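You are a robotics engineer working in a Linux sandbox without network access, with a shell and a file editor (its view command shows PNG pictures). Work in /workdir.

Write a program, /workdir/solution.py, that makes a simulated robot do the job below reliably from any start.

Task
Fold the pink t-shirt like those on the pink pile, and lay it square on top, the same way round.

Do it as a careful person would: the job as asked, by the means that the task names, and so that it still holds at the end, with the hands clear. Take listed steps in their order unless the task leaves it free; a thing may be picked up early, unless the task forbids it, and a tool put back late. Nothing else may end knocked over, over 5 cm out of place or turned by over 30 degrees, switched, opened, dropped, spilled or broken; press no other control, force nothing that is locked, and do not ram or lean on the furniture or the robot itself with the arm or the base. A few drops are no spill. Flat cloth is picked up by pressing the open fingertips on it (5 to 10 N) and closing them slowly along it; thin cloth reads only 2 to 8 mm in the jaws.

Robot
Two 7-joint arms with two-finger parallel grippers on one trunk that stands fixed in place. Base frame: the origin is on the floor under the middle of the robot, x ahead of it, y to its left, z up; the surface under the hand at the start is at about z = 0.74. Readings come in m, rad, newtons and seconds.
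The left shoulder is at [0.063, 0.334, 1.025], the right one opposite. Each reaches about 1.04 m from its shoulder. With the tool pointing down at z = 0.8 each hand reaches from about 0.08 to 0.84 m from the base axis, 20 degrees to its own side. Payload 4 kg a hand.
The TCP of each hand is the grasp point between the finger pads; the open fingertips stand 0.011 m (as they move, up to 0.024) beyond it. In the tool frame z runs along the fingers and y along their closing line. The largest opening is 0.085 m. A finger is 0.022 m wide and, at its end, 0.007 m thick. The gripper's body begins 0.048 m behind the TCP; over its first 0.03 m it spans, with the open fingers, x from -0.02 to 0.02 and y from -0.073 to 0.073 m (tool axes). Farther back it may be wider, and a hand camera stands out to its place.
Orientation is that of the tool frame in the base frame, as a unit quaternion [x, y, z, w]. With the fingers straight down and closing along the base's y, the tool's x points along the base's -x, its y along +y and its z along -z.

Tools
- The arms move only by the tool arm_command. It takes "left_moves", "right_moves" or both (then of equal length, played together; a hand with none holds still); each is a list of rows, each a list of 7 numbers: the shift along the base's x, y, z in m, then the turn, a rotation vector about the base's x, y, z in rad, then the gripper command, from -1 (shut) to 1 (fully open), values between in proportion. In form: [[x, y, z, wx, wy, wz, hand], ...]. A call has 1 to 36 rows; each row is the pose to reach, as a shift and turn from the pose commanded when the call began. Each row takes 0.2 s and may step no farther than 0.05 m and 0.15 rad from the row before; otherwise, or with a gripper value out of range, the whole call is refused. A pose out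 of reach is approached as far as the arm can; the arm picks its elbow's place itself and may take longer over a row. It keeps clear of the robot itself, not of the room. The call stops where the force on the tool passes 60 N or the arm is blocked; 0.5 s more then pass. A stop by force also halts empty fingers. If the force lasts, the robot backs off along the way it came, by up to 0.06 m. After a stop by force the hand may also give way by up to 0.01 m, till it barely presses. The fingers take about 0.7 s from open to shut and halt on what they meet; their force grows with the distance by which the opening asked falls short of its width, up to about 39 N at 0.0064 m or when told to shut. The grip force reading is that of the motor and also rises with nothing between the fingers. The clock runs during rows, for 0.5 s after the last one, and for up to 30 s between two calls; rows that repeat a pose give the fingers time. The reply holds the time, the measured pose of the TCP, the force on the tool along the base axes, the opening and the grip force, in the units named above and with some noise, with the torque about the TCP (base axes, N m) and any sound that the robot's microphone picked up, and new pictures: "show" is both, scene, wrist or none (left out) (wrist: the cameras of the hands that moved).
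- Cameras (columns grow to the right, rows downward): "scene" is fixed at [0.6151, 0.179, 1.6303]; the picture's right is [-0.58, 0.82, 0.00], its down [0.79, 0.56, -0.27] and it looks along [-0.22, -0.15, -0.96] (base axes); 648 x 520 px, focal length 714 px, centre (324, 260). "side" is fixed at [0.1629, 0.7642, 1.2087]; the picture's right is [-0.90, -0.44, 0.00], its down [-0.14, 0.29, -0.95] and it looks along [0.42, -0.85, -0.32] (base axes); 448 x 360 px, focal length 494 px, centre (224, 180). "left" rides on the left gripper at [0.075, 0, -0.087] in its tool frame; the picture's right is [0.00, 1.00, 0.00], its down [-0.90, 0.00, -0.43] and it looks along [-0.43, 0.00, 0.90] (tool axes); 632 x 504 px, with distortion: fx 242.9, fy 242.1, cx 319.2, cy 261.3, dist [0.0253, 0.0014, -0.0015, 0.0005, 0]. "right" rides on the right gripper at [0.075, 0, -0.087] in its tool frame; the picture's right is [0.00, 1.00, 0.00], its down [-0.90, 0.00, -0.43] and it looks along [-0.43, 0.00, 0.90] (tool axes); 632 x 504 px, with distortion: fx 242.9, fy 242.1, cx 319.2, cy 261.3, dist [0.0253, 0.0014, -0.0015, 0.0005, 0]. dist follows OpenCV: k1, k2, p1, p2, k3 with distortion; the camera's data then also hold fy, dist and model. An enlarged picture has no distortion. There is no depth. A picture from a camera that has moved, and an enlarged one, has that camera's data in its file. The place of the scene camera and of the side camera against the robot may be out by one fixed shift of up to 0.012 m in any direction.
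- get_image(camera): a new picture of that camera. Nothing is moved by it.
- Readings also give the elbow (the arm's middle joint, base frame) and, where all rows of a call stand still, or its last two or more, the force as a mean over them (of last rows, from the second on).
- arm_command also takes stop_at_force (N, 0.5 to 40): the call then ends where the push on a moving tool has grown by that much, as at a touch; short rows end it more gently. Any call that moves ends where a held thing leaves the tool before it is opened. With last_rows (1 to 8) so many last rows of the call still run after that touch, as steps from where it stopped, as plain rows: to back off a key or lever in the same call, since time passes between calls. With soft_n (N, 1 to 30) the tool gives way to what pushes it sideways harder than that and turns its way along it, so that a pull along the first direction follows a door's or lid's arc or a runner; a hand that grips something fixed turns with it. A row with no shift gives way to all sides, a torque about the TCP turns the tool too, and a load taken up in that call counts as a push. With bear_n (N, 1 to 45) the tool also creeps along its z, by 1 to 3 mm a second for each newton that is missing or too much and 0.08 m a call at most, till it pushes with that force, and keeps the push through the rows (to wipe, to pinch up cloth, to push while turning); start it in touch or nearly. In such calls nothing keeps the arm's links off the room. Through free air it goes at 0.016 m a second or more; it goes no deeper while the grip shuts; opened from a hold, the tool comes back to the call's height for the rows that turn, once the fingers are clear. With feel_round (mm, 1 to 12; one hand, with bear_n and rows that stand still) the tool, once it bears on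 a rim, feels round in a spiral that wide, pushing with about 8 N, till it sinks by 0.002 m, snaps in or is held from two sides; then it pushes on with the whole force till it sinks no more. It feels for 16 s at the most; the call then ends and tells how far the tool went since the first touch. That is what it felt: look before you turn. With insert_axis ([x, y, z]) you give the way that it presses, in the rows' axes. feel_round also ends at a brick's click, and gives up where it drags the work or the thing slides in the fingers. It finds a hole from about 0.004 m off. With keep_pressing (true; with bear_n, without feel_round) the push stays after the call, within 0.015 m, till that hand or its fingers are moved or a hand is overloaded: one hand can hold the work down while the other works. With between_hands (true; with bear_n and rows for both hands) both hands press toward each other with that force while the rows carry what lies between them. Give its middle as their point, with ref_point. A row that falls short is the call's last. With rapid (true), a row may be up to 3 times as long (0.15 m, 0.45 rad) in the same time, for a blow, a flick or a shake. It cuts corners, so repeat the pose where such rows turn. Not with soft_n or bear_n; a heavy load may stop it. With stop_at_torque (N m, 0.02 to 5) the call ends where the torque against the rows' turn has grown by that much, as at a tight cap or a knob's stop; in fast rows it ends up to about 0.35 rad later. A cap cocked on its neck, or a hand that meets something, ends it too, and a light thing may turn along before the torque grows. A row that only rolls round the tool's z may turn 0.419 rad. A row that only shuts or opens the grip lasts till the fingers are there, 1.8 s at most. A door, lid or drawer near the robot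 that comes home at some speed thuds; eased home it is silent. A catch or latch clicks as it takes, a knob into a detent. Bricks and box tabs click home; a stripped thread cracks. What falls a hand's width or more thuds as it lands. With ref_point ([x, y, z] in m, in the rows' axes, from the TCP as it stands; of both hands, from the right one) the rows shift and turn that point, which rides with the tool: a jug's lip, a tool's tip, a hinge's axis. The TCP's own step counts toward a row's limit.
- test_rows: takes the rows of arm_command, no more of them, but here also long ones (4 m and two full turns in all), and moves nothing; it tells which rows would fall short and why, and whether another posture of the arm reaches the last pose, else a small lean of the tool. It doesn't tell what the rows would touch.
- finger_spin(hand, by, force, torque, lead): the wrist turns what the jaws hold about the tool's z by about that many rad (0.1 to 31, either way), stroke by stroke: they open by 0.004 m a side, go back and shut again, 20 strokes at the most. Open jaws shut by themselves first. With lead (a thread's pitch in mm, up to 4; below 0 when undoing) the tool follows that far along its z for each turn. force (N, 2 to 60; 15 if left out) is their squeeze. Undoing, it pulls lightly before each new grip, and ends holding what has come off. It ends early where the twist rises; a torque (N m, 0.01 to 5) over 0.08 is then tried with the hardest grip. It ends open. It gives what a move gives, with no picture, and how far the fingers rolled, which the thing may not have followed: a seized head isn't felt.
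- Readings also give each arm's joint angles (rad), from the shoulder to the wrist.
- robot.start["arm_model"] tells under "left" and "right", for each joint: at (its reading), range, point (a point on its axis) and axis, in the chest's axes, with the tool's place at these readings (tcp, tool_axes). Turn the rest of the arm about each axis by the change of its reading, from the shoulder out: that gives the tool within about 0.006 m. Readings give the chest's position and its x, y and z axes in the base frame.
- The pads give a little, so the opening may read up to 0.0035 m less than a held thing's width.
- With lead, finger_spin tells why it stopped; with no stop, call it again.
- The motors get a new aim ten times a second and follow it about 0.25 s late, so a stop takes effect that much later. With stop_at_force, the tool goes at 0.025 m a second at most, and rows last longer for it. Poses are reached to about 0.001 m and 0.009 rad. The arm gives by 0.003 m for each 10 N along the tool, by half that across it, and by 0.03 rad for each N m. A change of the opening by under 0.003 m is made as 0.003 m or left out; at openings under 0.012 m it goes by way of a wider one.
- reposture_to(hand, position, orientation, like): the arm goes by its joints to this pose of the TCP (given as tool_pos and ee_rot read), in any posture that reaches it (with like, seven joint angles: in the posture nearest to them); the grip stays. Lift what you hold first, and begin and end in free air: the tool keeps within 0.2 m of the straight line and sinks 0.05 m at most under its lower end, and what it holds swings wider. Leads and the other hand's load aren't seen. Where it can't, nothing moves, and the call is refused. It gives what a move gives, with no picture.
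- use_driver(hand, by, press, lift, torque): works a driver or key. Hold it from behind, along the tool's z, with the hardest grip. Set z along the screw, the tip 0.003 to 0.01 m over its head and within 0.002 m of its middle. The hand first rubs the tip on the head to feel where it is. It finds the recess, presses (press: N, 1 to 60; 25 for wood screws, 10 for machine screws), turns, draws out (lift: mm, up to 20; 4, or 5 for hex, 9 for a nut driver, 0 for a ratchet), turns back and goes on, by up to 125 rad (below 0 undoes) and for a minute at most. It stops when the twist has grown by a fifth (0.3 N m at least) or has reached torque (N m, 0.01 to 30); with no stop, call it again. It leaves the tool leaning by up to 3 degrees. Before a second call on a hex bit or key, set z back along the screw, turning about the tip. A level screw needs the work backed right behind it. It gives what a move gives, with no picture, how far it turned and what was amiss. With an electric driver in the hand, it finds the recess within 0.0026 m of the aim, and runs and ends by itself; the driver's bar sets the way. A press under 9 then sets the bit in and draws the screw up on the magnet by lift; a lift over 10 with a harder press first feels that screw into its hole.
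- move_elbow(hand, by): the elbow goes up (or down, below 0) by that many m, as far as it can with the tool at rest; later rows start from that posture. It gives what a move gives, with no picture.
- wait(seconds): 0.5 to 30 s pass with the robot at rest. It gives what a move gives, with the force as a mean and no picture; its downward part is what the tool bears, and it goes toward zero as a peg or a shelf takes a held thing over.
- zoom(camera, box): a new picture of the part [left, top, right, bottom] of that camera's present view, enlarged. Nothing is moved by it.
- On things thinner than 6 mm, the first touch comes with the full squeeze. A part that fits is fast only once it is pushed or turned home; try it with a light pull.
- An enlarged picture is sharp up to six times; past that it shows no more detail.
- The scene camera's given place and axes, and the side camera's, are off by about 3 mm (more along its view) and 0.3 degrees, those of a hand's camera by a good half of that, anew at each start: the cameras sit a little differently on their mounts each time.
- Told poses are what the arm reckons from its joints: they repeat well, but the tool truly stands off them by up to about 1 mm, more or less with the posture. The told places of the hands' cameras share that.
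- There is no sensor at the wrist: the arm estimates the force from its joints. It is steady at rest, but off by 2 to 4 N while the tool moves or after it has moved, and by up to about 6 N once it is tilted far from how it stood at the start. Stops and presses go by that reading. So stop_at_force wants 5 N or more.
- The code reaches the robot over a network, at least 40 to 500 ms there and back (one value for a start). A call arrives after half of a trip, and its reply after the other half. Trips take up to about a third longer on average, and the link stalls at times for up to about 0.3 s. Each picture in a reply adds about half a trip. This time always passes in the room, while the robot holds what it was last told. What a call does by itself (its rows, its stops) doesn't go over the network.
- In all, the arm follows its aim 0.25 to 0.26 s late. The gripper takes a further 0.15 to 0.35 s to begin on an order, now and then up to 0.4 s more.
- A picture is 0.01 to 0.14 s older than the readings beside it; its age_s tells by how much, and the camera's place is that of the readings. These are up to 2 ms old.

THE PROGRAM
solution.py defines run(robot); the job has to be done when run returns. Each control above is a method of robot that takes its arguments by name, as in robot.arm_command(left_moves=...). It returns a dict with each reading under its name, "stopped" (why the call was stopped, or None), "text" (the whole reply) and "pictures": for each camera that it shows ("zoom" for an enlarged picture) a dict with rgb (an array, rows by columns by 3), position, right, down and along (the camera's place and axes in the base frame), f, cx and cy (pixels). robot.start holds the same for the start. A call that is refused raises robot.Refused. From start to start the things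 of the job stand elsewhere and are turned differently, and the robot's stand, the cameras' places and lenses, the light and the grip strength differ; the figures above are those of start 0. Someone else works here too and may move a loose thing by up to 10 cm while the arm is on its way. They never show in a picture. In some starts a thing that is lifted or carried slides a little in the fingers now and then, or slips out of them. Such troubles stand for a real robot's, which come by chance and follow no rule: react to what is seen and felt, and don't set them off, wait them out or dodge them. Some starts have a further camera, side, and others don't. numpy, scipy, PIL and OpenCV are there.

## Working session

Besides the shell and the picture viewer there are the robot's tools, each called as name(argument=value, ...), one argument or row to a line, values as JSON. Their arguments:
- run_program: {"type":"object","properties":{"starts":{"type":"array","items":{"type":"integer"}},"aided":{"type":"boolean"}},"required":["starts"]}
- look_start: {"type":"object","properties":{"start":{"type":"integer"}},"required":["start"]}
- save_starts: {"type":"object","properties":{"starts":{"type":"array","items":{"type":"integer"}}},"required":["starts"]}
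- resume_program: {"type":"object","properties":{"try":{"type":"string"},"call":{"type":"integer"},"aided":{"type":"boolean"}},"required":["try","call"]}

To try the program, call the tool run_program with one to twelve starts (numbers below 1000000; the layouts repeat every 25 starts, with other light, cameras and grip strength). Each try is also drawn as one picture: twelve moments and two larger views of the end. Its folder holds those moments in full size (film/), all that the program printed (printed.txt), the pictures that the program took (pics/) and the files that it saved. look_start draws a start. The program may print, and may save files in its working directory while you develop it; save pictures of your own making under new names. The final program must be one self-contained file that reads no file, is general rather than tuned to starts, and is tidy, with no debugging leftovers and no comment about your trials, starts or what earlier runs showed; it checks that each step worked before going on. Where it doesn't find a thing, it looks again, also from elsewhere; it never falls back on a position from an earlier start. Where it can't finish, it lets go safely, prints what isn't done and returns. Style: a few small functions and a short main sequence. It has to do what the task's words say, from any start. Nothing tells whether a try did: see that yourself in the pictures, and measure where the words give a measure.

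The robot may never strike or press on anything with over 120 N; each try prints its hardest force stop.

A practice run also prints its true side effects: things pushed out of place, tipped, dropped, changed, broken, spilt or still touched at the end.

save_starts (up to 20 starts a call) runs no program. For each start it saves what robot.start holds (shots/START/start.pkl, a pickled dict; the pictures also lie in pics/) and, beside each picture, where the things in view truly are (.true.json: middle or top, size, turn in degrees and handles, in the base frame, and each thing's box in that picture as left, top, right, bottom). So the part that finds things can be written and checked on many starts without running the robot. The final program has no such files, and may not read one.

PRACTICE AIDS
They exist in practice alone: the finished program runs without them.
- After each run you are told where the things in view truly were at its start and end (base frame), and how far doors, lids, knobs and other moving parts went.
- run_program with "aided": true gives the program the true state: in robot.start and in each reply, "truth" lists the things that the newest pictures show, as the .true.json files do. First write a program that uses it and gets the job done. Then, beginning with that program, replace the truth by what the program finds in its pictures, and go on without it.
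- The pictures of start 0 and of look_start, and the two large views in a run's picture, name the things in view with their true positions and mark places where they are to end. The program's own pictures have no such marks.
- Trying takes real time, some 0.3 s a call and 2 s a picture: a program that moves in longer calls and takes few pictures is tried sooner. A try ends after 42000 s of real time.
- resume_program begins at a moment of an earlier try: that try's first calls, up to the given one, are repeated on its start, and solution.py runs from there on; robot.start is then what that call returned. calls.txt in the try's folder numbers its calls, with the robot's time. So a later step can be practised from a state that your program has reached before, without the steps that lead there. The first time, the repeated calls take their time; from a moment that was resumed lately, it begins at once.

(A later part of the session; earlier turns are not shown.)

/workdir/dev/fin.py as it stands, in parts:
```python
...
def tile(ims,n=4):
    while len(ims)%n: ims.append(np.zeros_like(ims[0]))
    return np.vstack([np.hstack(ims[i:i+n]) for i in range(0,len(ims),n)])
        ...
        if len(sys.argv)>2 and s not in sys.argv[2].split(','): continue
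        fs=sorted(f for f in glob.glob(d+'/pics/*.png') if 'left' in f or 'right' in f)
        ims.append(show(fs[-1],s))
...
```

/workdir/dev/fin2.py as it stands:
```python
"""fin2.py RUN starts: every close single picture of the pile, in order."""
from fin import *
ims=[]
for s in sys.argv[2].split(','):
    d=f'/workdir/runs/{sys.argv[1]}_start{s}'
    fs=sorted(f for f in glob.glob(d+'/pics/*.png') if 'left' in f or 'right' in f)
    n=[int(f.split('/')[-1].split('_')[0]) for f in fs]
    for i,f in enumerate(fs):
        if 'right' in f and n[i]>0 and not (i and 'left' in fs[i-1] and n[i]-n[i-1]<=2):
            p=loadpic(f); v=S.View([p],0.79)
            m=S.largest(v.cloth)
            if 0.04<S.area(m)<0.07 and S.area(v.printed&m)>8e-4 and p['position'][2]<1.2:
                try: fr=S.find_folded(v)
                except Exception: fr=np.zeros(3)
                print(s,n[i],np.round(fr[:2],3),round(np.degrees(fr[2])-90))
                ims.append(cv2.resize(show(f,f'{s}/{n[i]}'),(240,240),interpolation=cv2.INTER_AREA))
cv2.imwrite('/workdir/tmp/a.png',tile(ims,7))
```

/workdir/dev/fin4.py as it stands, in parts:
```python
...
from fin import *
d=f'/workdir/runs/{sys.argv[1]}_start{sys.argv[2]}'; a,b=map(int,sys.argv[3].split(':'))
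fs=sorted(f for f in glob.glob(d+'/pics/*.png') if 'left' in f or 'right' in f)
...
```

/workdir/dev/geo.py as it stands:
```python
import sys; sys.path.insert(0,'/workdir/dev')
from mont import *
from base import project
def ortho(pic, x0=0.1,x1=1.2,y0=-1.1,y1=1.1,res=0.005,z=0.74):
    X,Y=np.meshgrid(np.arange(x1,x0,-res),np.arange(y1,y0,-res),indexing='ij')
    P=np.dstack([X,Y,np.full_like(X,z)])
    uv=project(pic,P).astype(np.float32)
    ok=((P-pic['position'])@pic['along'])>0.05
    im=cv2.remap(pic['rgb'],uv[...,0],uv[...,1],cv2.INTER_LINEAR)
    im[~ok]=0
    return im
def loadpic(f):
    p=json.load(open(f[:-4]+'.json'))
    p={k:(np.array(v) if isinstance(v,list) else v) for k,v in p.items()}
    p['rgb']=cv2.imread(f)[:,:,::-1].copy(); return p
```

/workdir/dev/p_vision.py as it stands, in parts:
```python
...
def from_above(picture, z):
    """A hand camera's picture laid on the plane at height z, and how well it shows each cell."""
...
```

```bash
cd /workdir; sed -n 900,1290p solution.py
```

```text
        arms, middle = self.arms, self.middle_of_work()
        tip, way = self.end_of_shirt(spot)
        if distance('left', tip) > 0.88:
            self.fetch(tip, way)
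            self.look(middle)
            tip, way = self.end_of_shirt(self.next_end)
        turn = np.clip(wrap(TRAIL + 1.05 - way), -1, 1)
        arms.go({'right': rest_pose('right')})
        arms.pinch(choose({'left': pinch_options('left', tip, way + np.pi / 2, then=turn)}), -heading(way))
        self.trail(middle, turn)
        self.lay_across(middle)
        self.look(middle)

    def plan_flat(self, points, spots, hanging):
        """The frame in which to lay the t-shirt, with room and all in reach, and the hands for its two points."""
        room, plans = self.room(), []
        middles = np.array([(x, y) for x in np.arange(0.42, 0.73, 0.01) for y in np.arange(-0.4, 0.45, 0.02)])
        for way in np.radians(np.arange(-30, 31, 10)):
            frame = np.array([*(heading(way) * LENGTH / 2), way])
            ends = placed(frame, spots + (0, PULL))
            for hands in EITHER_WAY:
                cost = folding_cost(room, middles, frame)
                for one, other in (ends, points):
                    cost += 2 * max(0, abs(wrap(angle(one - other) - SIDE[hands[0]] * np.pi / 2)) - 1.2)
                for hand, point, end in zip(hands, points, ends):
                    begins = middles + end - heading(way) * (hanging + 0.05)
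                    cost += strain(hand, point) + strain(hand, middles + end) + strain(hand, begins, 0.8)
                    cost += 5 * np.maximum(0, 0.36 - begins[:, 0]) + 20 * np.maximum(0, distance(hand, begins) - 0.97)
                plans.append((cost.min(), frame + (*middles[np.argmin(cost)], 0), hands))
        return least(plans)[1:]

    def hang_by_shoulders(self, frame):
        """Hang the t-shirt by its shoulders and lay it on its front, a little beyond the frame that is returned."""
        grip = PATTERN[5] - (0.005, -0.003)
        outward = [direction(frame, (side * 0.5, 0.87)) for side in (-1, 1)]
        points = [edge_near(self.shirt, placed(frame, grip * (side, 1)), out) - 0.008 * out
                  for side, out in zip((-1, 1), outward)]
        spots = (grip - (0.016, 0.005)) * np.array([(-1, 1), (1, 1)])
        hanging = LENGTH + spots[0, 1] - 0.02
        flat, hands = self.plan_flat(points, spots, hanging)
        ends, points = dict(zip(hands, placed(flat, spots + (0, PULL)))), dict(zip(hands, points))
        turn = np.subtract(*(wrap(angle(at['left'] - at['right']) - np.pi / 2) for at in (ends, points)))
        grips = choose({h: pinch_options(h, points[h], angle(out), then=turn) for h, out in zip(hands, outward)})
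        self.arms.pinch(grips, -heading(frame[2]))
        self.hang_and_lay(ends, flat[2], turn, hanging, drag=0.05, clear=0.085)
        self.look(placed(flat, (0, PULL - LENGTH / 2)))
        return flat

    def pull_hem(self, flat):
        """Drag the t-shirt by its hem into its frame, which unrolls what is tucked under at the collar."""
        arms, along, outward = self.arms, heading(flat[2]), [direction(flat, (side, -1)) for side in (1, -1)]
        points = np.array([farthest(self.shirt, corner, out, 0.14) - 0.024 * out
                           for corner, out in zip(placed(flat, HEM + (0, PULL)), outward)])
        if np.linalg.norm(points[0] - points[1]) < 0.24:
            return
        pull = max(0.04, (points.mean(axis=0) - placed(flat, (0, 0.025 - LENGTH))) @ along)
        points = dict(zip(share(*points), points))
        arms.pinch(choose({h: pinch_options(h, point, flat[2]) for h, point in points.items()}), along)
        arms.carry(*(arms.holding({h: [*(point - by * along), TABLE + z] for h, point in points.items()})
                     for by, z in ((0.02, 0.02), (pull - 0.015, 0.02), (pull, 0.012))), speed=0.12)
        arms.release()
        self.look(placed(flat, (0, -LENGTH / 2)))

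    def spread(self):
        """Hang and lay the t-shirt, each time by the best ends that show, till it lies flat on its front.

        Shaken out from its left sleeve, it comes to lie on its front with the shoulders showing. A sleeve that is
        folded away drops out when the t-shirt hangs by the other.
        """
        hangs_left = 0
        for count in range(10):
            frame, error = fit_outline(self.shirt, SHOULDERS)
            whole, front = fit_outline(self.shirt, OUTLINE, 0.02, frame)[0], shows_front(self.view, frame)
            cover = area(self.shirt) / area(polygon(placed(whole, OUTLINE)))
            flat = error < 0.0075 and cover > 0.95 and matches(self.shirt, whole, HEM) > 0.6 and abs(whole[2]) < 0.8
            heaped = error > (0.009 if cover > 0.9 else 0.0075) or cover < 0.45
            folded_away = lookup(depth_in(self.shirt), placed(frame, SLEEVES)) < -0.018
            if flat and count and not front:
                return whole
            if heaped or front or folded_away.any() or not hangs_left:
                sleeve = placed(frame, (0.4 if front or folded_away[0] else -0.4, -0.17))
                self.shake_out(self.next_end if heaped else sleeve)
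                hangs_left = 2
            else:
                self.next_end, hangs_left = None, hangs_left - 1
                self.pull_hem(self.hang_by_shoulders(frame))
        raise Setback('the t-shirt would not lie flat')

    # Folding

    def fold(self, points, creases, way, **shape):
        """Take two points of an edge over their creases; if one slips, the next look tells how it has landed."""
        plans = []
        for hands in EITHER_WAY:
            grips, cost = cheapest({h: pinch_options(h, point, angle(way), askew=3) for h, point in zip(hands, points)})
            over = dict(zip(hands, creases))
            plans.append((cost + folding_arc(grips, over, way, sweep=PINCH / 2, **shape)[1], grips, over))
        _, grips, over = least(plans)
        self.arms.pinch(grips, way, sweep=True)
        with contextlib.suppress(Setback):
            self.arms.carry(*folding_arc(self.arms.pose, over, way, **shape)[0], speed=0.15)
        self.arms.release()

    def fold_side(self, frame, side):
        """Fold a side with its sleeve on to the back, by the cuff and the hem's corner."""
        out, along = direction(frame, (side, 0)), heading(frame[2])
        cuff = farthest(self.shirt, placed(frame, (side * 0.25, -0.16)), out, 0.13)
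        sleeve = edge_near(self.shirt, cuff - 0.025 * along, out)
        hem = edge_near(self.shirt, placed(frame, (side * 0.125, -LENGTH)), -along)
        corner, flank = (edge_near(self.shirt, hem + 0.04 * out + up * along, out) for up in (0.025, 0.07))
        creases = placed(frame, (side * CREASE[side][0], 0)), flank - (HEM[0, 0] - CREASE[side][1]) * out
        self.fold([sleeve - 0.005 * out, corner - 0.003 * out], creases, -out, arc=0.11, land=0.018, pitch=0.9)

    def fold_sides(self, frame):
        """Fold both sides in, the second no nearer the collar than is due; returns the t-shirt's new frame."""
        collar = 0
        for folded in ((1,), (1, -1)):
            self.fold_side(np.array([*placed(frame, (min(0, collar), 0)), frame[2]]), folded[-1])
            self.look(placed(frame, (0, -LENGTH / 2)))
            frame, error = fit_outline(self.shirt, folded_outline(folded), 0.02, frame)
            collar = max(-0.015, within(frame, fit_outline(self.shirt, COLLAR, 0.02, frame)[0][:2])[0])
            if error > 0.012:
                raise Setback('a side of the t-shirt did not fold in')
        return frame

    def fold_half(self, frame):
        """Fold the hem up to the collar; returns the packet that this makes."""
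        along = heading(frame[2])
        flanks = [edge_near(self.shirt, placed(frame, (side * hem, 0.04 - LENGTH)), direction(frame, (side, 0)))
                  for side, (_, hem) in CREASE.items()]
        middle = np.mean(flanks, axis=0) - 0.04 * along
        points = [edge_near(self.shirt, middle + 0.062 * direction(frame, (side, 0)), -along) + 0.008 * along
                  for side in (-1, 1)]
        self.fold(points, placed(frame, [(0, 0.016 - LENGTH / 2)] * 2), along, arc=0.15, land=0.028, pitch=0.5)
        return self.find_packet(placed(frame, (0, -LENGTH / 4)), frame[2] + np.pi)

    def find_packet(self, near, way):
        """The frame of the folded t-shirt, headed for its fold, and the two spots in it to take it by there."""
        self.look(near, 0.33, TABLE + 0.015)
        packet, size = box_around(self.shirt, way)
        if np.abs(size - FOLDED - (0, 0.01)).max() > 0.04:
            raise Setback('the folded t-shirt is not of the size of those on the pile')
        across, along = within(packet, cells_of(self.shirt)).T
        end = across[along > size[1] / 2 - 0.04]
        return packet, np.array([(at, along[np.abs(across - at) < 0.025].max() - 0.008)
                                 for at in (end.min() + 0.013, end.max() - 0.013)])

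    # Stacking

    def plan_stack(self, packet, spots):
        """The grips on the fold by which to hang the packet, the turn that it then needs, and their cost."""
        turn = wrap(self.pile[2] - packet[2])
        grips, cost = cheapest({
            h: pinch_options(h, point, packet[2], then=turn + azimuth(h, point) - azimuth(h, self.pile), askew=6)
            for h, point in zip(HANDS, placed(packet, spots))})
        return grips, turn, cost

    def way_to_pile(self, grips, packet, turn, stages):
        """For each stage and pitch, poses and their cost.

        The packet is lifted at stage -1, hangs at 0, is behind the pile at 1 and lies on it at 2.
        """
        spots = {hand: within(packet, grip[:2]) * (1, 0) for hand, grip in grips.items()}
        level, hanging = self.pile[3] + 0.03, FOLDED[1] - 0.01
        fold = np.mean([grip[:2] for grip in grips.values()], axis=0)
        begin, end = (placed(self.pile, (0, 0.017 - FOLDED[1] / 2 + along)) for along in (hanging + 0.025, 0))
        track = np.c_[fold, fold - 0.08 * heading(packet[2]), begin, end]
        heights = TABLE + 0.08, *(level + hanging * np.array([0.91, 1, 1, 0.74, 0.35, 0.06, 0]))
        for stage, pitch in stages:
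            frame = np.array([*(np.interp(stage, (-1, 0, 1, 2), axis) for axis in track),
                              packet[2] + turn * np.clip(stage, 0, 1)])
            z = np.interp(stage, (-1, 0, 0.25, 1, 1.25, 1.6, 1.9, 2), heights)
            toe = np.interp(stage, (-1, 0, 1.25, 1.9), (0.125, 0.25, 0.25, 0))
            points = {hand: np.array([*placed(frame, spot), z]) for hand, spot in spots.items()}
            yield untwisted(grips, points, frame[2] - packet[2], heading(frame[2]), pitch, toe)

    def plan_swing(self, packet, spots):
        """The turn, the draw and the grips of the swing after which the packet is easiest to stack."""
        room, plans, hands = self.room(), [], HANDS[::-1]
        for turn in (-1.9, -1.6, -1.3, 1.3, 1.6, 1.9):
            grips, gripping = cheapest({h: pinch_options(h, point, packet[2], then=turn, askew=3)
                                        for h, point in zip(hands, placed(packet, spots))})
            for draw in ((0, 0), (0, 0.06), (0, 0.12), (0.03, 0.09), (0.06, 0.1)):
                end = swung(packet, turn, draw)
                cramped = 30 * max(0, 0.03 - lookup(room, placed(end, rectangle(FOLDED))).min())
                _, reaching = cheapest({h: hold_options(h, [*point, TABLE + 0.02], grips[h][3] + turn)
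                                        for h, point in zip(hands, placed(end, spots))})
                later, rest, stacking = self.plan_stack(end, spots)
                stacking += sum(cost for _, cost in self.way_to_pile(later, end, rest, ((0, 0), (1, 0), (2, 0.3))))
                plans.append((gripping + np.dot(draw, (12, 1)) + cramped + reaching + stacking, turn, draw, grips))
        return least(plans)[1:]

    def swing_round(self, packet, spots):
        """Drag the packet by its fold through the first part of the turn that it needs; returns it as it then lies."""
        arms = self.arms
        turn, draw, grips = self.plan_swing(packet, spots)
        arms.pinch(grips, -heading(packet[2]), sweep=True)
        held = {hand: within(packet, arms.pose[hand][:2]) for hand in HANDS}

        def at(part, z):
            frame = swung(packet, turn, draw, part)
            return arms.holding({h: [*placed(frame, held[h]), TABLE + z] for h in HANDS}, turn * part)

        arms.carry(*map(at, (0.08, 0.25, 0.5, 0.75, 0.92, 1), (0.025, 0.03, 0.03, 0.03, 0.025, 0.015)), speed=0.15)
        arms.release()
        return self.find_packet(swung(packet, turn, draw)[:2], packet[2] + turn)

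    def stack(self, packet, spots):
        """Hang the packet by its fold and lay it on the pile, hem down."""
        arms = self.arms
        self.find_pile()
        grips, turn, _ = self.plan_stack(packet, spots)
        arms.pinch(grips, -heading(packet[2]), sweep=True, thickness=0.0038)
        grips = dict(arms.pose)

        def carry(*stages, **options):
            ways = [poses for poses, _ in self.way_to_pile(grips, packet, turn, stages)]
            arms.carry(*ways, **options)
            return not arms.short_of(ways[-1], 0.01)

        carry((-1, 0), *((stage, 0.5 * stage) for stage in (0, 0.25, 0.5, 0.75, 1)), speed=0.2, pause=2)
        arms.lift_elbows(HANDS)
        self.on_pile = True
        if not carry(*((stage, 0.4) for stage in (1.25, 1.6, 1.9, 2)), speed=0.15):
            arms.lift_elbows(HANDS)
            carry((2, 0), speed=0.15)
        arms.release()

    def top_of_pile(self):
        """The cells of the pile with what lies on it, and those of the print."""
        picture = self.look_down(nearer_hand(self.pile), self.pile[:2], 0.33)
        view = View([picture], self.pile[3] + 0.02)
        cloth = largest(view.cloth & footprint(self.pile, 0.1))
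        if area(cloth) < 0.03:
            raise Setback('the pile is not in sight')
        return cloth, view.printed & cloth

    def tuck_in(self, spot):
        """Scoop up cloth that hangs over a side of the pile and push it in with the shut fingers."""
        def at(across, z):
            point = placed(self.pile, (np.sign(spot[0]) * across, min(spot[1], 0.09)))
            return choose({'right': hold_options('right', [*point, self.pile[3] + z], self.pile[2])})

        outside = abs(spot[0]) + 0.027
        self.arms.go({'left': rest_pose('left'), **at(outside, 0.09)})
        self.arms.move(at(outside, -0.004), at(0.12, -0.004), at(0.117, 0.012), at(0.093, 0.012), at(0.127, 0.014),
                       at(0.137, 0.09), speed=0.08)

    def square_up(self):
        """See that the t-shirt lies within the pile's edges with its collar in its place; tuck in what sticks out."""
        for tucks_left in (2, 1, 0):
            cloth, printed = self.top_of_pile()
            if printed.sum() < len(self.motif) / 2:
                raise Setback('the front of the t-shirt does not show on the pile')
            collar = within(self.pile, placed(fit_print(printed, self.motif, self.pile[2]), (0, 0.07)))
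            edge = within(self.pile, contour(cloth))
            spot, beyond = bulge(edge)
            if abs(collar[0]) > 0.02:
                raise Setback('the collar is not in the middle')
            if edge[:, 1].max() - collar[1] > 0.062:
                raise Setback('the hem sticks out beyond the collar')
            if beyond < 0.01 or not tucks_left:
                break
            self.tuck_in(spot)
        if beyond > 0.015 or np.any(np.ptp(edge, axis=0) > FOLDED + 0.025) or np.any(np.abs(edge) > FOLDED / 2 + 0.025):
            raise Setback('the t-shirt sticks out over the pile')

    # Sliding a pile that only one hand reaches

    def push_pile(self, by):
        """Slide the pile by a shift that runs roughly across it, with the spread fingers of the right hand.

        They stand along its side as that lay at home, so that the pile keeps its heading.
        """
        arms, way, length = self.arms, unit(by), np.linalg.norm(by)
        side = np.sign(within(self.pile, self.pile[:2] - by)[0])
        inward = direction(self.home, (-side, TAPER))

        def at(travel, z=TABLE + 0.004):
            point = self.pile[:2] + way * (travel - (FOLDED[0] / 2 + 0.005) / (way @ inward))
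            return choose({'right': push_options('right', [*point, z], inward, 0.35 if side < 0 else 0.1)})

        arms.go({'left': rest_pose('left'), **at(-0.04, TABLE + 0.14)})
        if not arms.move(at(-0.04)) or not arms.move(at(length / 2), at(length), at(length - 0.035), speed=0.1):
            raise Setback('the pile would not slide')
        arms.move(at(length - 0.045, TABLE + 0.14))
        self.pile[:2] += by

    def pushable(self, goal, most):
        """The direction from the pile to a goal, kept within an angle of straight across it."""
        way = angle(goal - self.pile[:2])
        askew = wrap(way - self.pile[2] - np.pi / 2, np.pi)
        return heading(way - askew + np.clip(askew, -most, most))

    def bring_pile(self):
        """Slide the pile into the left hand's reach, if it is not."""
        way, corner = self.pushable((0.52, -0.3), 0.28), placed(self.pile, (-0.08, 0.15))
        if distance('left', corner) > 1:
            by = next((by for by in np.arange(0, 0.4, 0.01) if distance('left', corner + by * way) < 0.96), 0.4)
            self.find_pile()
            self.home = self.pile.copy() if self.home is None else self.home
            self.push_pile(by * way)
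            self.find_pile()

    def return_pile(self):
        """Slide the pile back to where it stood."""
        for _ in range(0 if self.home is None else 3):
            way = self.pushable(self.home[:2], 0.38)
            by = (self.home - self.pile)[:2] @ way
            if by < 0.015:
                break
            self.push_pile(by * way)
            frame = fit_outline(self.top_of_pile()[0], rectangle(FOLDED), 0.02)[0]
            self.pile[:3] = *frame[:2], self.pile[2] + wrap(frame[2] - self.pile[2], np.pi / 2)

    # Recovering

    def put_down(self):
        """Trail whatever the hands hold on to the free part of the table, and take them clear."""
        arms = self.arms
        full = [hand for hand in HANDS if arms.holds(hand)]
        empty = [hand for hand in HANDS if hand not in full]
        if empty:
            arms.release(empty)
            arms.rise()
            with contextlib.suppress(Setback):
                arms.go({hand: rest_pose(hand) for hand in empty})
        if full:
            now, middle = np.mean([arms.pose[hand][:2] for hand in full], axis=0), self.middle_of_work()
            arms.move(*(arms.holding({hand: [*(arms.pose[hand][:2] + spot - now), TABLE + z] for hand in full})
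                        for spot, z in ((now, 0.4), (middle + (0.08, -0.1), 0.4), (middle + (-0.05, 0.15), 0.04))))
            self.on_pile, self.next_end = False, arms.pose[full[0]][:2] + (-0.04, 0.08)
            arms.release(full)

    def fetch(self, point, way, z=TABLE):
        """Take the t-shirt by any point to the free part of the table."""
        hand = nearer_hand(point)
        self.arms.go({OTHER[hand]: rest_pose(OTHER[hand])})
        self.arms.pinch(choose({hand: pinch_options(hand, point, way + np.pi / 2, z)}), -heading(way))
        self.put_down()

    def clear_pile(self):
        """Take a badly laid t-shirt off the pile."""
        if self.on_pile:
            self.on_pile = False
            with contextlib.suppress(Setback):
                self.fetch(placed(self.pile, (-0.07, 0.07)), self.pile[2] + 0.8, self.pile[3] + 0.015)


def attempt(job, shift):
    job.clear_pile()
    job.return_pile()
    job.survey(shift)
    frame = job.spread()
    frame = job.fold_sides(frame)
    packet, spots = job.fold_half(frame)
    job.bring_pile()
    packet, spots = job.swing_round(packet, spots)
    job.stack(packet, spots)
    job.square_up()


def trouble_in(robot, step, *arguments):
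    """Runs a step; returns what went wrong in it, if anything."""
    try:
        return step(*arguments)
    except (Setback, robot.Refused) as setback:
        print('Setback:', setback)
        return setback


def run(robot):
    job = Job(robot)
    for shift in (0, 0.1, -0.1) * 3:
        trouble = trouble_in(robot, attempt, job, shift)
        trouble_in(robot, job.put_down)
        if not trouble or job.arms.reply['clock'] > 1300:
            break
    print(f'Not done: the t-shirt does not lie neatly folded on the pile ({trouble}).' if trouble
          else 'The t-shirt lies folded on the pile.')
    if job.home is not None:
        trouble_in(robot, job.return_pile)
        trouble_in(robot, job.put_down)
        if np.linalg.norm((job.pile - job.home)[:2]) > 0.04:
            print('Not done: the pile is not back in its place.')
```

```bash
cd /workdir/dev; cat > fin5.py <<'E'
"""fin5.py RUN start: all two-hand looks."""
from fin import *
d=f'/workdir/runs/{sys.argv[1]}_start{sys.argv[2]}'
fs=sorted(f for f in glob.glob(d+'/pics/*.png') if 'left' in f or 'right' in f)
n=[int(f.split('/')[-1].split('_')[0]) for f in fs]
ims=[]
for i,f in enumerate(fs):
    if 'right' in f and n[i]>8 and 'left' in fs[i-1] and n[i]-n[i-1]<=2:
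        best=np.zeros(S.GRID); out=np.zeros(S.GRID+(3,),np.float32)
        for p in map(loadpic,fs[i-1:i+1]):
            rgb,q=S.from_above(p,0.75); out[q>best]=rgb[q>best]; best=np.maximum(best,q)
        im=cv2.resize(out[::-1,::-1][40:480,240:720][...,::-1].astype(np.uint8),None,fx=.75,fy=.75,interpolation=cv2.INTER_AREA)
        cv2.putText(im,f'{n[i]}',(3,14),0,0.5,(0,255,255),1); ims.append(im)
cv2.imwrite(sys.argv[3],tile(ims,4))
E
python3 fin5.py 032 505 /workdir/tmp/b505.png; python3 fin5.py 032 519 /workdir/tmp/b519.png; sed -n 88,127p ../runs/032_start519/calls.txt | tr '\n' ';'
```

```text
88 231.8 s arm_command;89 243.7 s reposture_to;90 245.2 s arm_command;91 250.1 s reposture_to;92 253.9 s arm_command;93 254.3 s get_image;94 254.9 s get_image;95 259.0 s arm_command;96 259.4 s get_image;97 266.7 s arm_command;98 270.2 s move_elbow;99 271.7 s arm_command;100 273.8 s arm_command;101 275.3 s arm_command;102 276.4 s arm_command;103 278.4 s arm_command;104 281.1 s arm_command;105 282.6 s arm_command;106 284.4 s arm_command;107 285.7 s arm_command;108 289.8 s arm_command;109 298.7 s arm_command;110 303.7 s move_elbow;111 307.9 s arm_command;112 309.6 s arm_command;113 311.2 s arm_command;114 315.7 s arm_command;115 316.1 s get_image;116 319.4 s arm_command;117 324.3 s arm_command;118 326.0 s arm_command;119 326.4 s get_image;120 328.4 s arm_command;121 333.3 s arm_command;122 335.1 s arm_command;123 335.4 s get_image;124 337.6 s arm_command;125 339.0 s arm_command;126 340.2 s arm_command;127 343.2 s arm_command;
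```

View /workdir/tmp/b505.png

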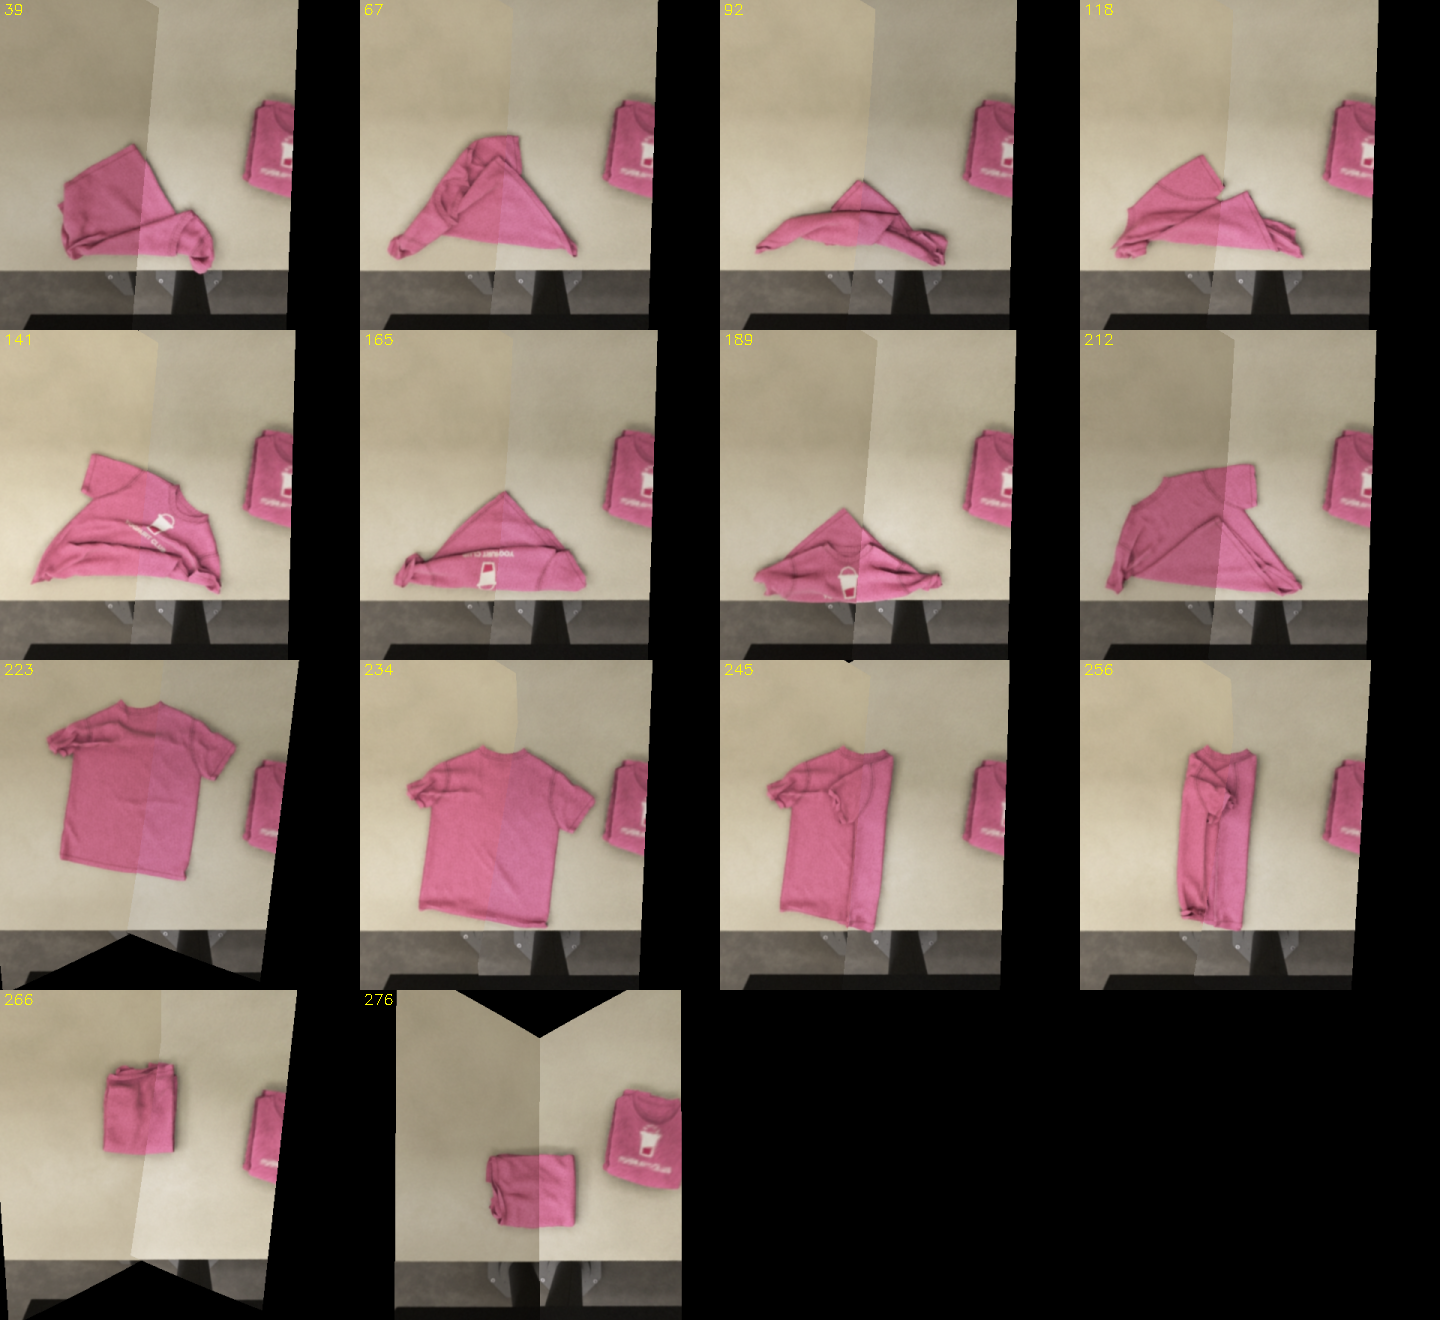

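View /workdir/tmp/b519.png

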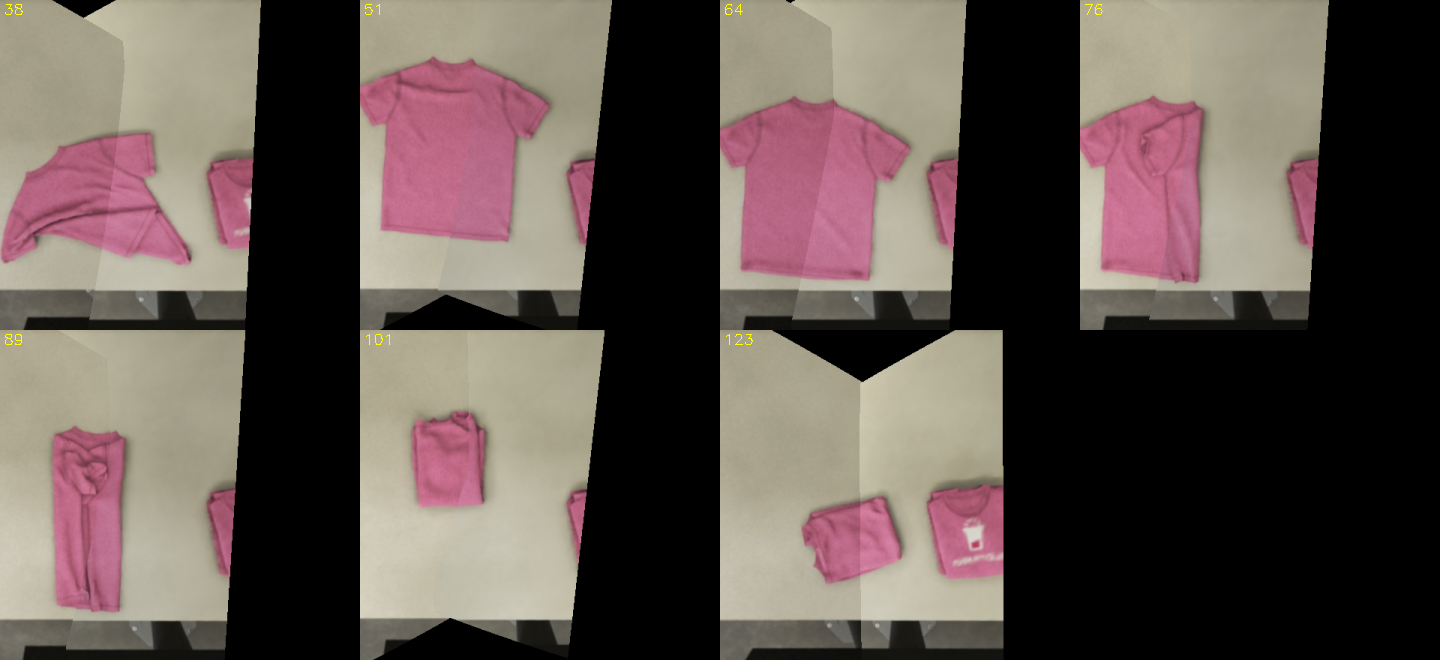

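run_program(
  starts=[600,601,603,606,608,611,615,616,620,621,622,623],
)

```text
start 600: the program ran to its end; ended at 299 s after 108 calls; force stops 0; side effects: none; picture: runs/033_start600/film.png
truly, at the start (base frame, m): pink t-shirt middle [0.614, 0.156, 0.766], its own corners (two of the hem, then the upper outer ends) [[0.564, 0.162, 0.742], [0.624, 0.145, 0.767], [0.502, 0.214, 0.742], [0.61, 0.068, 0.741]], the middle of its top edge [0.661, 0.273, 0.743], 20% lying open; folded pink t-shirt middle [0.54, -0.286, 0.771], turned -95.0 degrees; folded pink t-shirt middle [0.549, -0.287, 0.75], turned -98.0 degrees
truly, at the end (base frame, m): pink t-shirt middle [0.54, -0.291, 0.795], its own corners (two of the hem, then the upper outer ends) [[0.668, -0.22, 0.785], [0.646, -0.356, 0.785], [0.588, -0.246, 0.787], [0.568, -0.342, 0.795]], the middle of its top edge [0.659, -0.295, 0.781], 26% lying open
The t-shirt lies folded on the pile.

start 601: the program ran to its end; ended at 281 s after 104 calls; force stops 0; side effects: none; picture: runs/033_start601/film.png
truly, at the start (base frame, m): pink t-shirt middle [0.459, -0.018, 0.766], its own corners (two of the hem, then the upper outer ends) [[0.419, 0.011, 0.742], [0.463, -0.033, 0.767], [0.389, 0.086, 0.742], [0.413, -0.094, 0.741]], the middle of its top edge [0.556, 0.062, 0.743], 20% lying open; folded pink t-shirt middle [0.43, -0.408, 0.771], turned -69.0 degrees; folded pink t-shirt middle [0.439, -0.397, 0.75], turned -72.0 degrees
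truly, at the end (base frame, m): pink t-shirt middle [0.426, -0.417, 0.795], its own corners (two of the hem, then the upper outer ends) [[0.53, -0.334, 0.789], [0.564, -0.43, 0.787], [0.453, -0.347, 0.795], [0.459, -0.449, 0.794]], the middle of its top edge [0.533, -0.375, 0.789], 25% lying open; folded pink t-shirt middle [0.425, -0.41, 0.771], turned -69.0 degrees; folded pink t-shirt middle [0.433, -0.399, 0.75], turned -71.0 degrees
The t-shirt lies folded on the pile.

start 603: the program ran to its end; ended at 256 s after 110 calls; force stops 0; side effects: none; picture: runs/033_start603/film.png
truly, at the start (base frame, m): pink t-shirt middle [0.362, -0.131, 0.766], its own corners (two of the hem, then the upper outer ends) [[0.314, -0.12, 0.742], [0.372, -0.143, 0.767], [0.256, -0.063, 0.742], [0.351, -0.218, 0.741]], the middle of its top edge [0.419, -0.019, 0.743], 20% lying open; folded pink t-shirt middle [0.437, -0.472, 0.771], turned -91.0 degrees; folded pink t-shirt middle [0.446, -0.469, 0.75], turned -94.0 degrees
truly, at the end (base frame, m): pink t-shirt middle [0.434, -0.477, 0.796], its own corners (two of the hem, then the upper outer ends) [[0.557, -0.427, 0.788], [0.543, -0.511, 0.787], [0.475, -0.423, 0.798], [0.453, -0.5, 0.794]], the middle of its top edge [0.548, -0.497, 0.786], 25% lying open; folded pink t-shirt middle [0.437, -0.472, 0.771], turned -91.0 degrees; folded pink t-shirt middle [0.446, -0.469, 0.75], turned -94.0 degrees
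The t-shirt lies folded on the pile.

start 606: the program ran to its end; ended at 598 s after 246 calls; force stops 0; side effects: none; picture: runs/033_start606/film.png
truly, at the start (base frame, m): pink t-shirt middle [0.469, 0.021, 0.766], its own corners (two of the hem, then the upper outer ends) [[0.419, 0.026, 0.742], [0.479, 0.01, 0.767], [0.356, 0.077, 0.742], [0.467, -0.067, 0.741]], the middle of its top edge [0.514, 0.138, 0.743], 20% lying open; folded pink t-shirt middle [0.53, -0.4, 0.771], turned -105.0 degrees; folded pink t-shirt middle [0.54, -0.402, 0.75], turned -108.0 degrees
truly, at the end (base frame, m): pink t-shirt middle [0.527, -0.398, 0.794], its own corners (two of the hem, then the upper outer ends) [[0.671, -0.361, 0.789], [0.648, -0.478, 0.785], [0.569, -0.361, 0.789], [0.527, -0.462, 0.794]], the middle of its top edge [0.631, -0.419, 0.79], 27% lying open; folded pink t-shirt middle [0.525, -0.4, 0.771], turned -106.0 degrees; folded pink t-shirt middle [0.535, -0.401, 0.75], turned -108.0 degrees
Setback: the hem sticks out beyond the collar
The t-shirt lies folded on the pile.

start 608: the program ran to its end; ended at 304 s after 110 calls; force stops 0; side effects: none; picture: runs/033_start608/film.png
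truly, at the start (base frame, m): pink t-shirt middle [0.595, 0.001, 0.766], its own corners (two of the hem, then the upper outer ends) [[0.561, 0.037, 0.742], [0.596, -0.014, 0.767], [0.546, 0.116, 0.742], [0.537, -0.065, 0.741]], the middle of its top edge [0.706, 0.061, 0.743], 20% lying open; folded pink t-shirt middle [0.635, -0.353, 0.771], turned -97.0 degrees; folded pink t-shirt middle [0.644, -0.357, 0.75], turned -100.0 degrees
truly, at the end (base frame, m): pink t-shirt middle [0.637, -0.352, 0.794], its own corners (two of the hem, then the upper outer ends) [[0.774, -0.313, 0.792], [0.744, -0.445, 0.787], [0.669, -0.313, 0.79], [0.659, -0.365, 0.792]], the middle of its top edge [0.751, -0.367, 0.788], 27% lying open
The t-shirt lies folded on the pile.

start 611: the program ran to its end; ended at 269 s after 104 calls; force stops 0; side effects: none; picture: runs/033_start611/film.png
truly, at the start (base frame, m): pink t-shirt middle [0.39, 0.095, 0.766], its own corners (two of the hem, then the upper outer ends) [[0.357, 0.133, 0.742], [0.39, 0.08, 0.767], [0.346, 0.213, 0.742], [0.328, 0.032, 0.741]], the middle of its top edge [0.503, 0.151, 0.743], 20% lying open; folded pink t-shirt middle [0.499, -0.194, 0.771], turned -102.0 degrees; folded pink t-shirt middle [0.508, -0.197, 0.75], turned -104.0 degrees
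truly, at the end (base frame, m): pink t-shirt middle [0.484, -0.194, 0.797], its own corners (two of the hem, then the upper outer ends) [[0.608, -0.162, 0.785], [0.583, -0.252, 0.79], [0.54, -0.136, 0.802], [0.508, -0.266, 0.811]], the middle of its top edge [0.602, -0.226, 0.783], 24% lying open
The t-shirt lies folded on the pile.

start 615: the program ran to its end; ended at 297 s after 112 calls; force stops 0; side effects: none; picture: runs/033_start615/film.png
truly, at the start (base frame, m): pink t-shirt middle [0.526, 0.03, 0.766], its own corners (two of the hem, then the upper outer ends) [[0.489, 0.062, 0.742], [0.529, 0.015, 0.767], [0.465, 0.14, 0.742], [0.475, -0.042, 0.741]], the middle of its top edge [0.63, 0.101, 0.743], 20% lying open; folded pink t-shirt middle [0.57, -0.341, 0.771], turned -120.0 degrees; folded pink t-shirt middle [0.58, -0.338, 0.75], turned -122.0 degrees
truly, at the end (base frame, m): pink t-shirt middle [0.571, -0.339, 0.795], its own corners (two of the hem, then the upper outer ends) [[0.713, -0.367, 0.781], [0.651, -0.454, 0.796], [0.623, -0.319, 0.79], [0.599, -0.394, 0.798]], the middle of its top edge [0.661, -0.398, 0.789], 26% lying open
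The t-shirt lies folded on the pile.

start 616: the program ran to its end; ended at 313 s after 112 calls; force stops 0; side effects: none; picture: runs/033_start616/film.png
truly, at the start (base frame, m): pink t-shirt middle [0.493, 0.054, 0.766], its own corners (two of the hem, then the upper outer ends) [[0.443, 0.055, 0.742], [0.504, 0.044, 0.767], [0.376, 0.1, 0.742], [0.499, -0.034, 0.741]], the middle of its top edge [0.527, 0.175, 0.743], 20% lying open; folded pink t-shirt middle [0.533, -0.358, 0.771], turned -69.0 degrees; folded pink t-shirt middle [0.542, -0.346, 0.75], turned -71.0 degrees
truly, at the end (base frame, m): pink t-shirt middle [0.522, -0.36, 0.794], its own corners (two of the hem, then the upper outer ends) [[0.637, -0.29, 0.794], [0.653, -0.353, 0.79], [0.522, -0.295, 0.791], [0.556, -0.381, 0.794]], the middle of its top edge [0.632, -0.321, 0.797], 25% lying open; folded pink t-shirt middle [0.531, -0.358, 0.771], turned -68.0 degrees
The t-shirt lies folded on the pile.

start 620: the program ran to its end; ended at 320 s after 113 calls; force stops 0; side effects: none; picture: runs/033_start620/film.png
truly, at the start (base frame, m): pink t-shirt middle [0.562, 0.143, 0.766], its own corners (two of the hem, then the upper outer ends) [[0.516, 0.159, 0.742], [0.57, 0.13, 0.767], [0.465, 0.223, 0.742], [0.541, 0.058, 0.741]], the middle of its top edge [0.633, 0.248, 0.743], 20% lying open
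truly, at the end (base frame, m): pink t-shirt middle [0.591, -0.233, 0.795], its own corners (two of the hem, then the upper outer ends) [[0.692, -0.14, 0.782], [0.729, -0.261, 0.787], [0.62, -0.162, 0.797], [0.617, -0.255, 0.792]], the middle of its top edge [0.7, -0.193, 0.785], 25% lying open
The t-shirt lies folded on the pile.

start 621: the program ran to its end; ended at 871 s after 371 calls; force stops 0; side effects: none; picture: runs/033_start621/film.png
truly, at the start (base frame, m): pink t-shirt middle [0.435, -0.467, 0.766], its own corners (two of the hem, then the upper outer ends) [[0.39, -0.447, 0.742], [0.442, -0.481, 0.767], [0.345, -0.379, 0.742], [0.406, -0.55, 0.741]], the middle of its top edge [0.514, -0.369, 0.743], 20% lying open; folded pink t-shirt middle [0.4, -0.796, 0.771], turned -81.0 degrees; folded pink t-shirt middle [0.412, -0.784, 0.75], turned -84.0 degrees
truly, at the end (base frame, m): pink t-shirt middle [0.4, -0.802, 0.794], its own corners (two of the hem, then the upper outer ends) [[0.512, -0.723, 0.781], [0.527, -0.832, 0.789], [0.439, -0.744, 0.794], [0.444, -0.85, 0.794]], the middle of its top edge [0.511, -0.779, 0.786], 25% lying open; thermometer box middle [0.37, 0.71, 0.749], turned 4.0 degrees; folded pink t-shirt middle [0.397, -0.796, 0.771], turned -82.0 degrees; folded pink t-shirt middle [0.408, -0.792, 0.75], turned -84.0 degrees; white mailer right inner wall middle [0.342, 0.846, 0.741], turned to 0.0 degrees (shut 90.0, open 0.0)
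truly, parts that move: white mailer right inner wall turns from 90 (shut) to 0 (open) degrees: 0 at the start, 0 to 0 on the way, 0 at the end
Setback: the collar is not in the middle
The t-shirt lies folded on the pile.

start 622: the program ran to its end; ended at 722 s after 264 calls; force stops 0; side effects: none; picture: runs/033_start622/film.png
truly, at the start (base frame, m): pink t-shirt middle [0.524, -0.08, 0.766], its own corners (two of the hem, then the upper outer ends) [[0.477, -0.065, 0.742], [0.532, -0.093, 0.767], [0.424, -0.003, 0.742], [0.505, -0.166, 0.741]], the middle of its top edge [0.591, 0.027, 0.743], 20% lying open; folded pink t-shirt middle [0.602, -0.421, 0.771], turned -58.0 degrees; folded pink t-shirt middle [0.607, -0.412, 0.75], turned -61.0 degrees
truly, at the end (base frame, m): pink t-shirt middle [0.605, -0.434, 0.796], its own corners (two of the hem, then the upper outer ends) [[0.678, -0.334, 0.786], [0.713, -0.431, 0.787], [0.665, -0.4, 0.796], [0.651, -0.459, 0.795]], the middle of its top edge [0.705, -0.366, 0.782], 26% lying open; folded pink t-shirt middle [0.602, -0.422, 0.771], turned -59.0 degrees; folded pink t-shirt middle [0.607, -0.412, 0.75], turned -61.0 degrees
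Setback: the t-shirt sticks out over the pile
The t-shirt lies folded on the pile.

start 623: the program ran to its end; ended at 258 s after 111 calls; force stops 0; side effects: none; picture: runs/033_start623/film.png
truly, at the start (base frame, m): pink t-shirt middle [0.607, -0.014, 0.766], its own corners (two of the hem, then the upper outer ends) [[0.567, 0.016, 0.742], [0.61, -0.029, 0.767], [0.539, 0.092, 0.742], [0.56, -0.088, 0.741]], the middle of its top edge [0.706, 0.064, 0.743], 20% lying open; folded pink t-shirt middle [0.577, -0.283, 0.771], turned -94.0 degrees; folded pink t-shirt middle [0.586, -0.283, 0.75], turned -96.0 degrees
truly, at the end (base frame, m): pink t-shirt middle [0.572, -0.284, 0.794], its own corners (two of the hem, then the upper outer ends) [[0.712, -0.224, 0.792], [0.691, -0.352, 0.793], [0.61, -0.231, 0.791], [0.595, -0.318, 0.795]], the middle of its top edge [0.684, -0.302, 0.789], 26% lying open
The t-shirt lies folded on the pile.
```

```bash
cd /workdir; cd dev; python3 fin.py 033; cp ../tmp/a.png ../tmp/e033.png; python3 fin2.py 033 606,621,622,611
```

```text
606 9 [ 0.537 -0.403] -106
606 114 [ 0.537 -0.403] -106
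606 129 [ 0.534 -0.401] -108
606 265 [ 0.537 -0.404] -106
606 267 [ 0.537 -0.404] -106
606 280 [ 0.533 -0.405] -97
606 284 [ 0.538 -0.403] -104
621 9 [ 0.407 -0.797] -84
621 217 [ 0.406 -0.799] -83
621 223 [ 0.43  -0.574] -79
621 235 [ 0.429 -0.574] -80
621 251 [ 0.424 -0.57 ] 5
621 255 [ 0.423 -0.576] 4
621 278 [ 0.407 -0.797] -81
621 380 [ 0.407 -0.797] -82
621 386 [ 0.437 -0.563] -80
621 400 [ 0.436 -0.563] -80
621 410 [ 0.435 -0.564] -79
621 420 [ 0.407 -0.799] -82
622 10 [ 0.609 -0.423] -60
622 122 [ 0.608 -0.423] -61
622 134 [ 0.607 -0.423] -62
622 139 [ 0.61  -0.428] -62
622 296 [ 0.608 -0.424] -61
622 306 [ 0.608 -0.433] -149
611 9 [ 0.504 -0.195] -103
611 118 [ 0.504 -0.194] -104
611 128 [ 0.493 -0.193] -105
```

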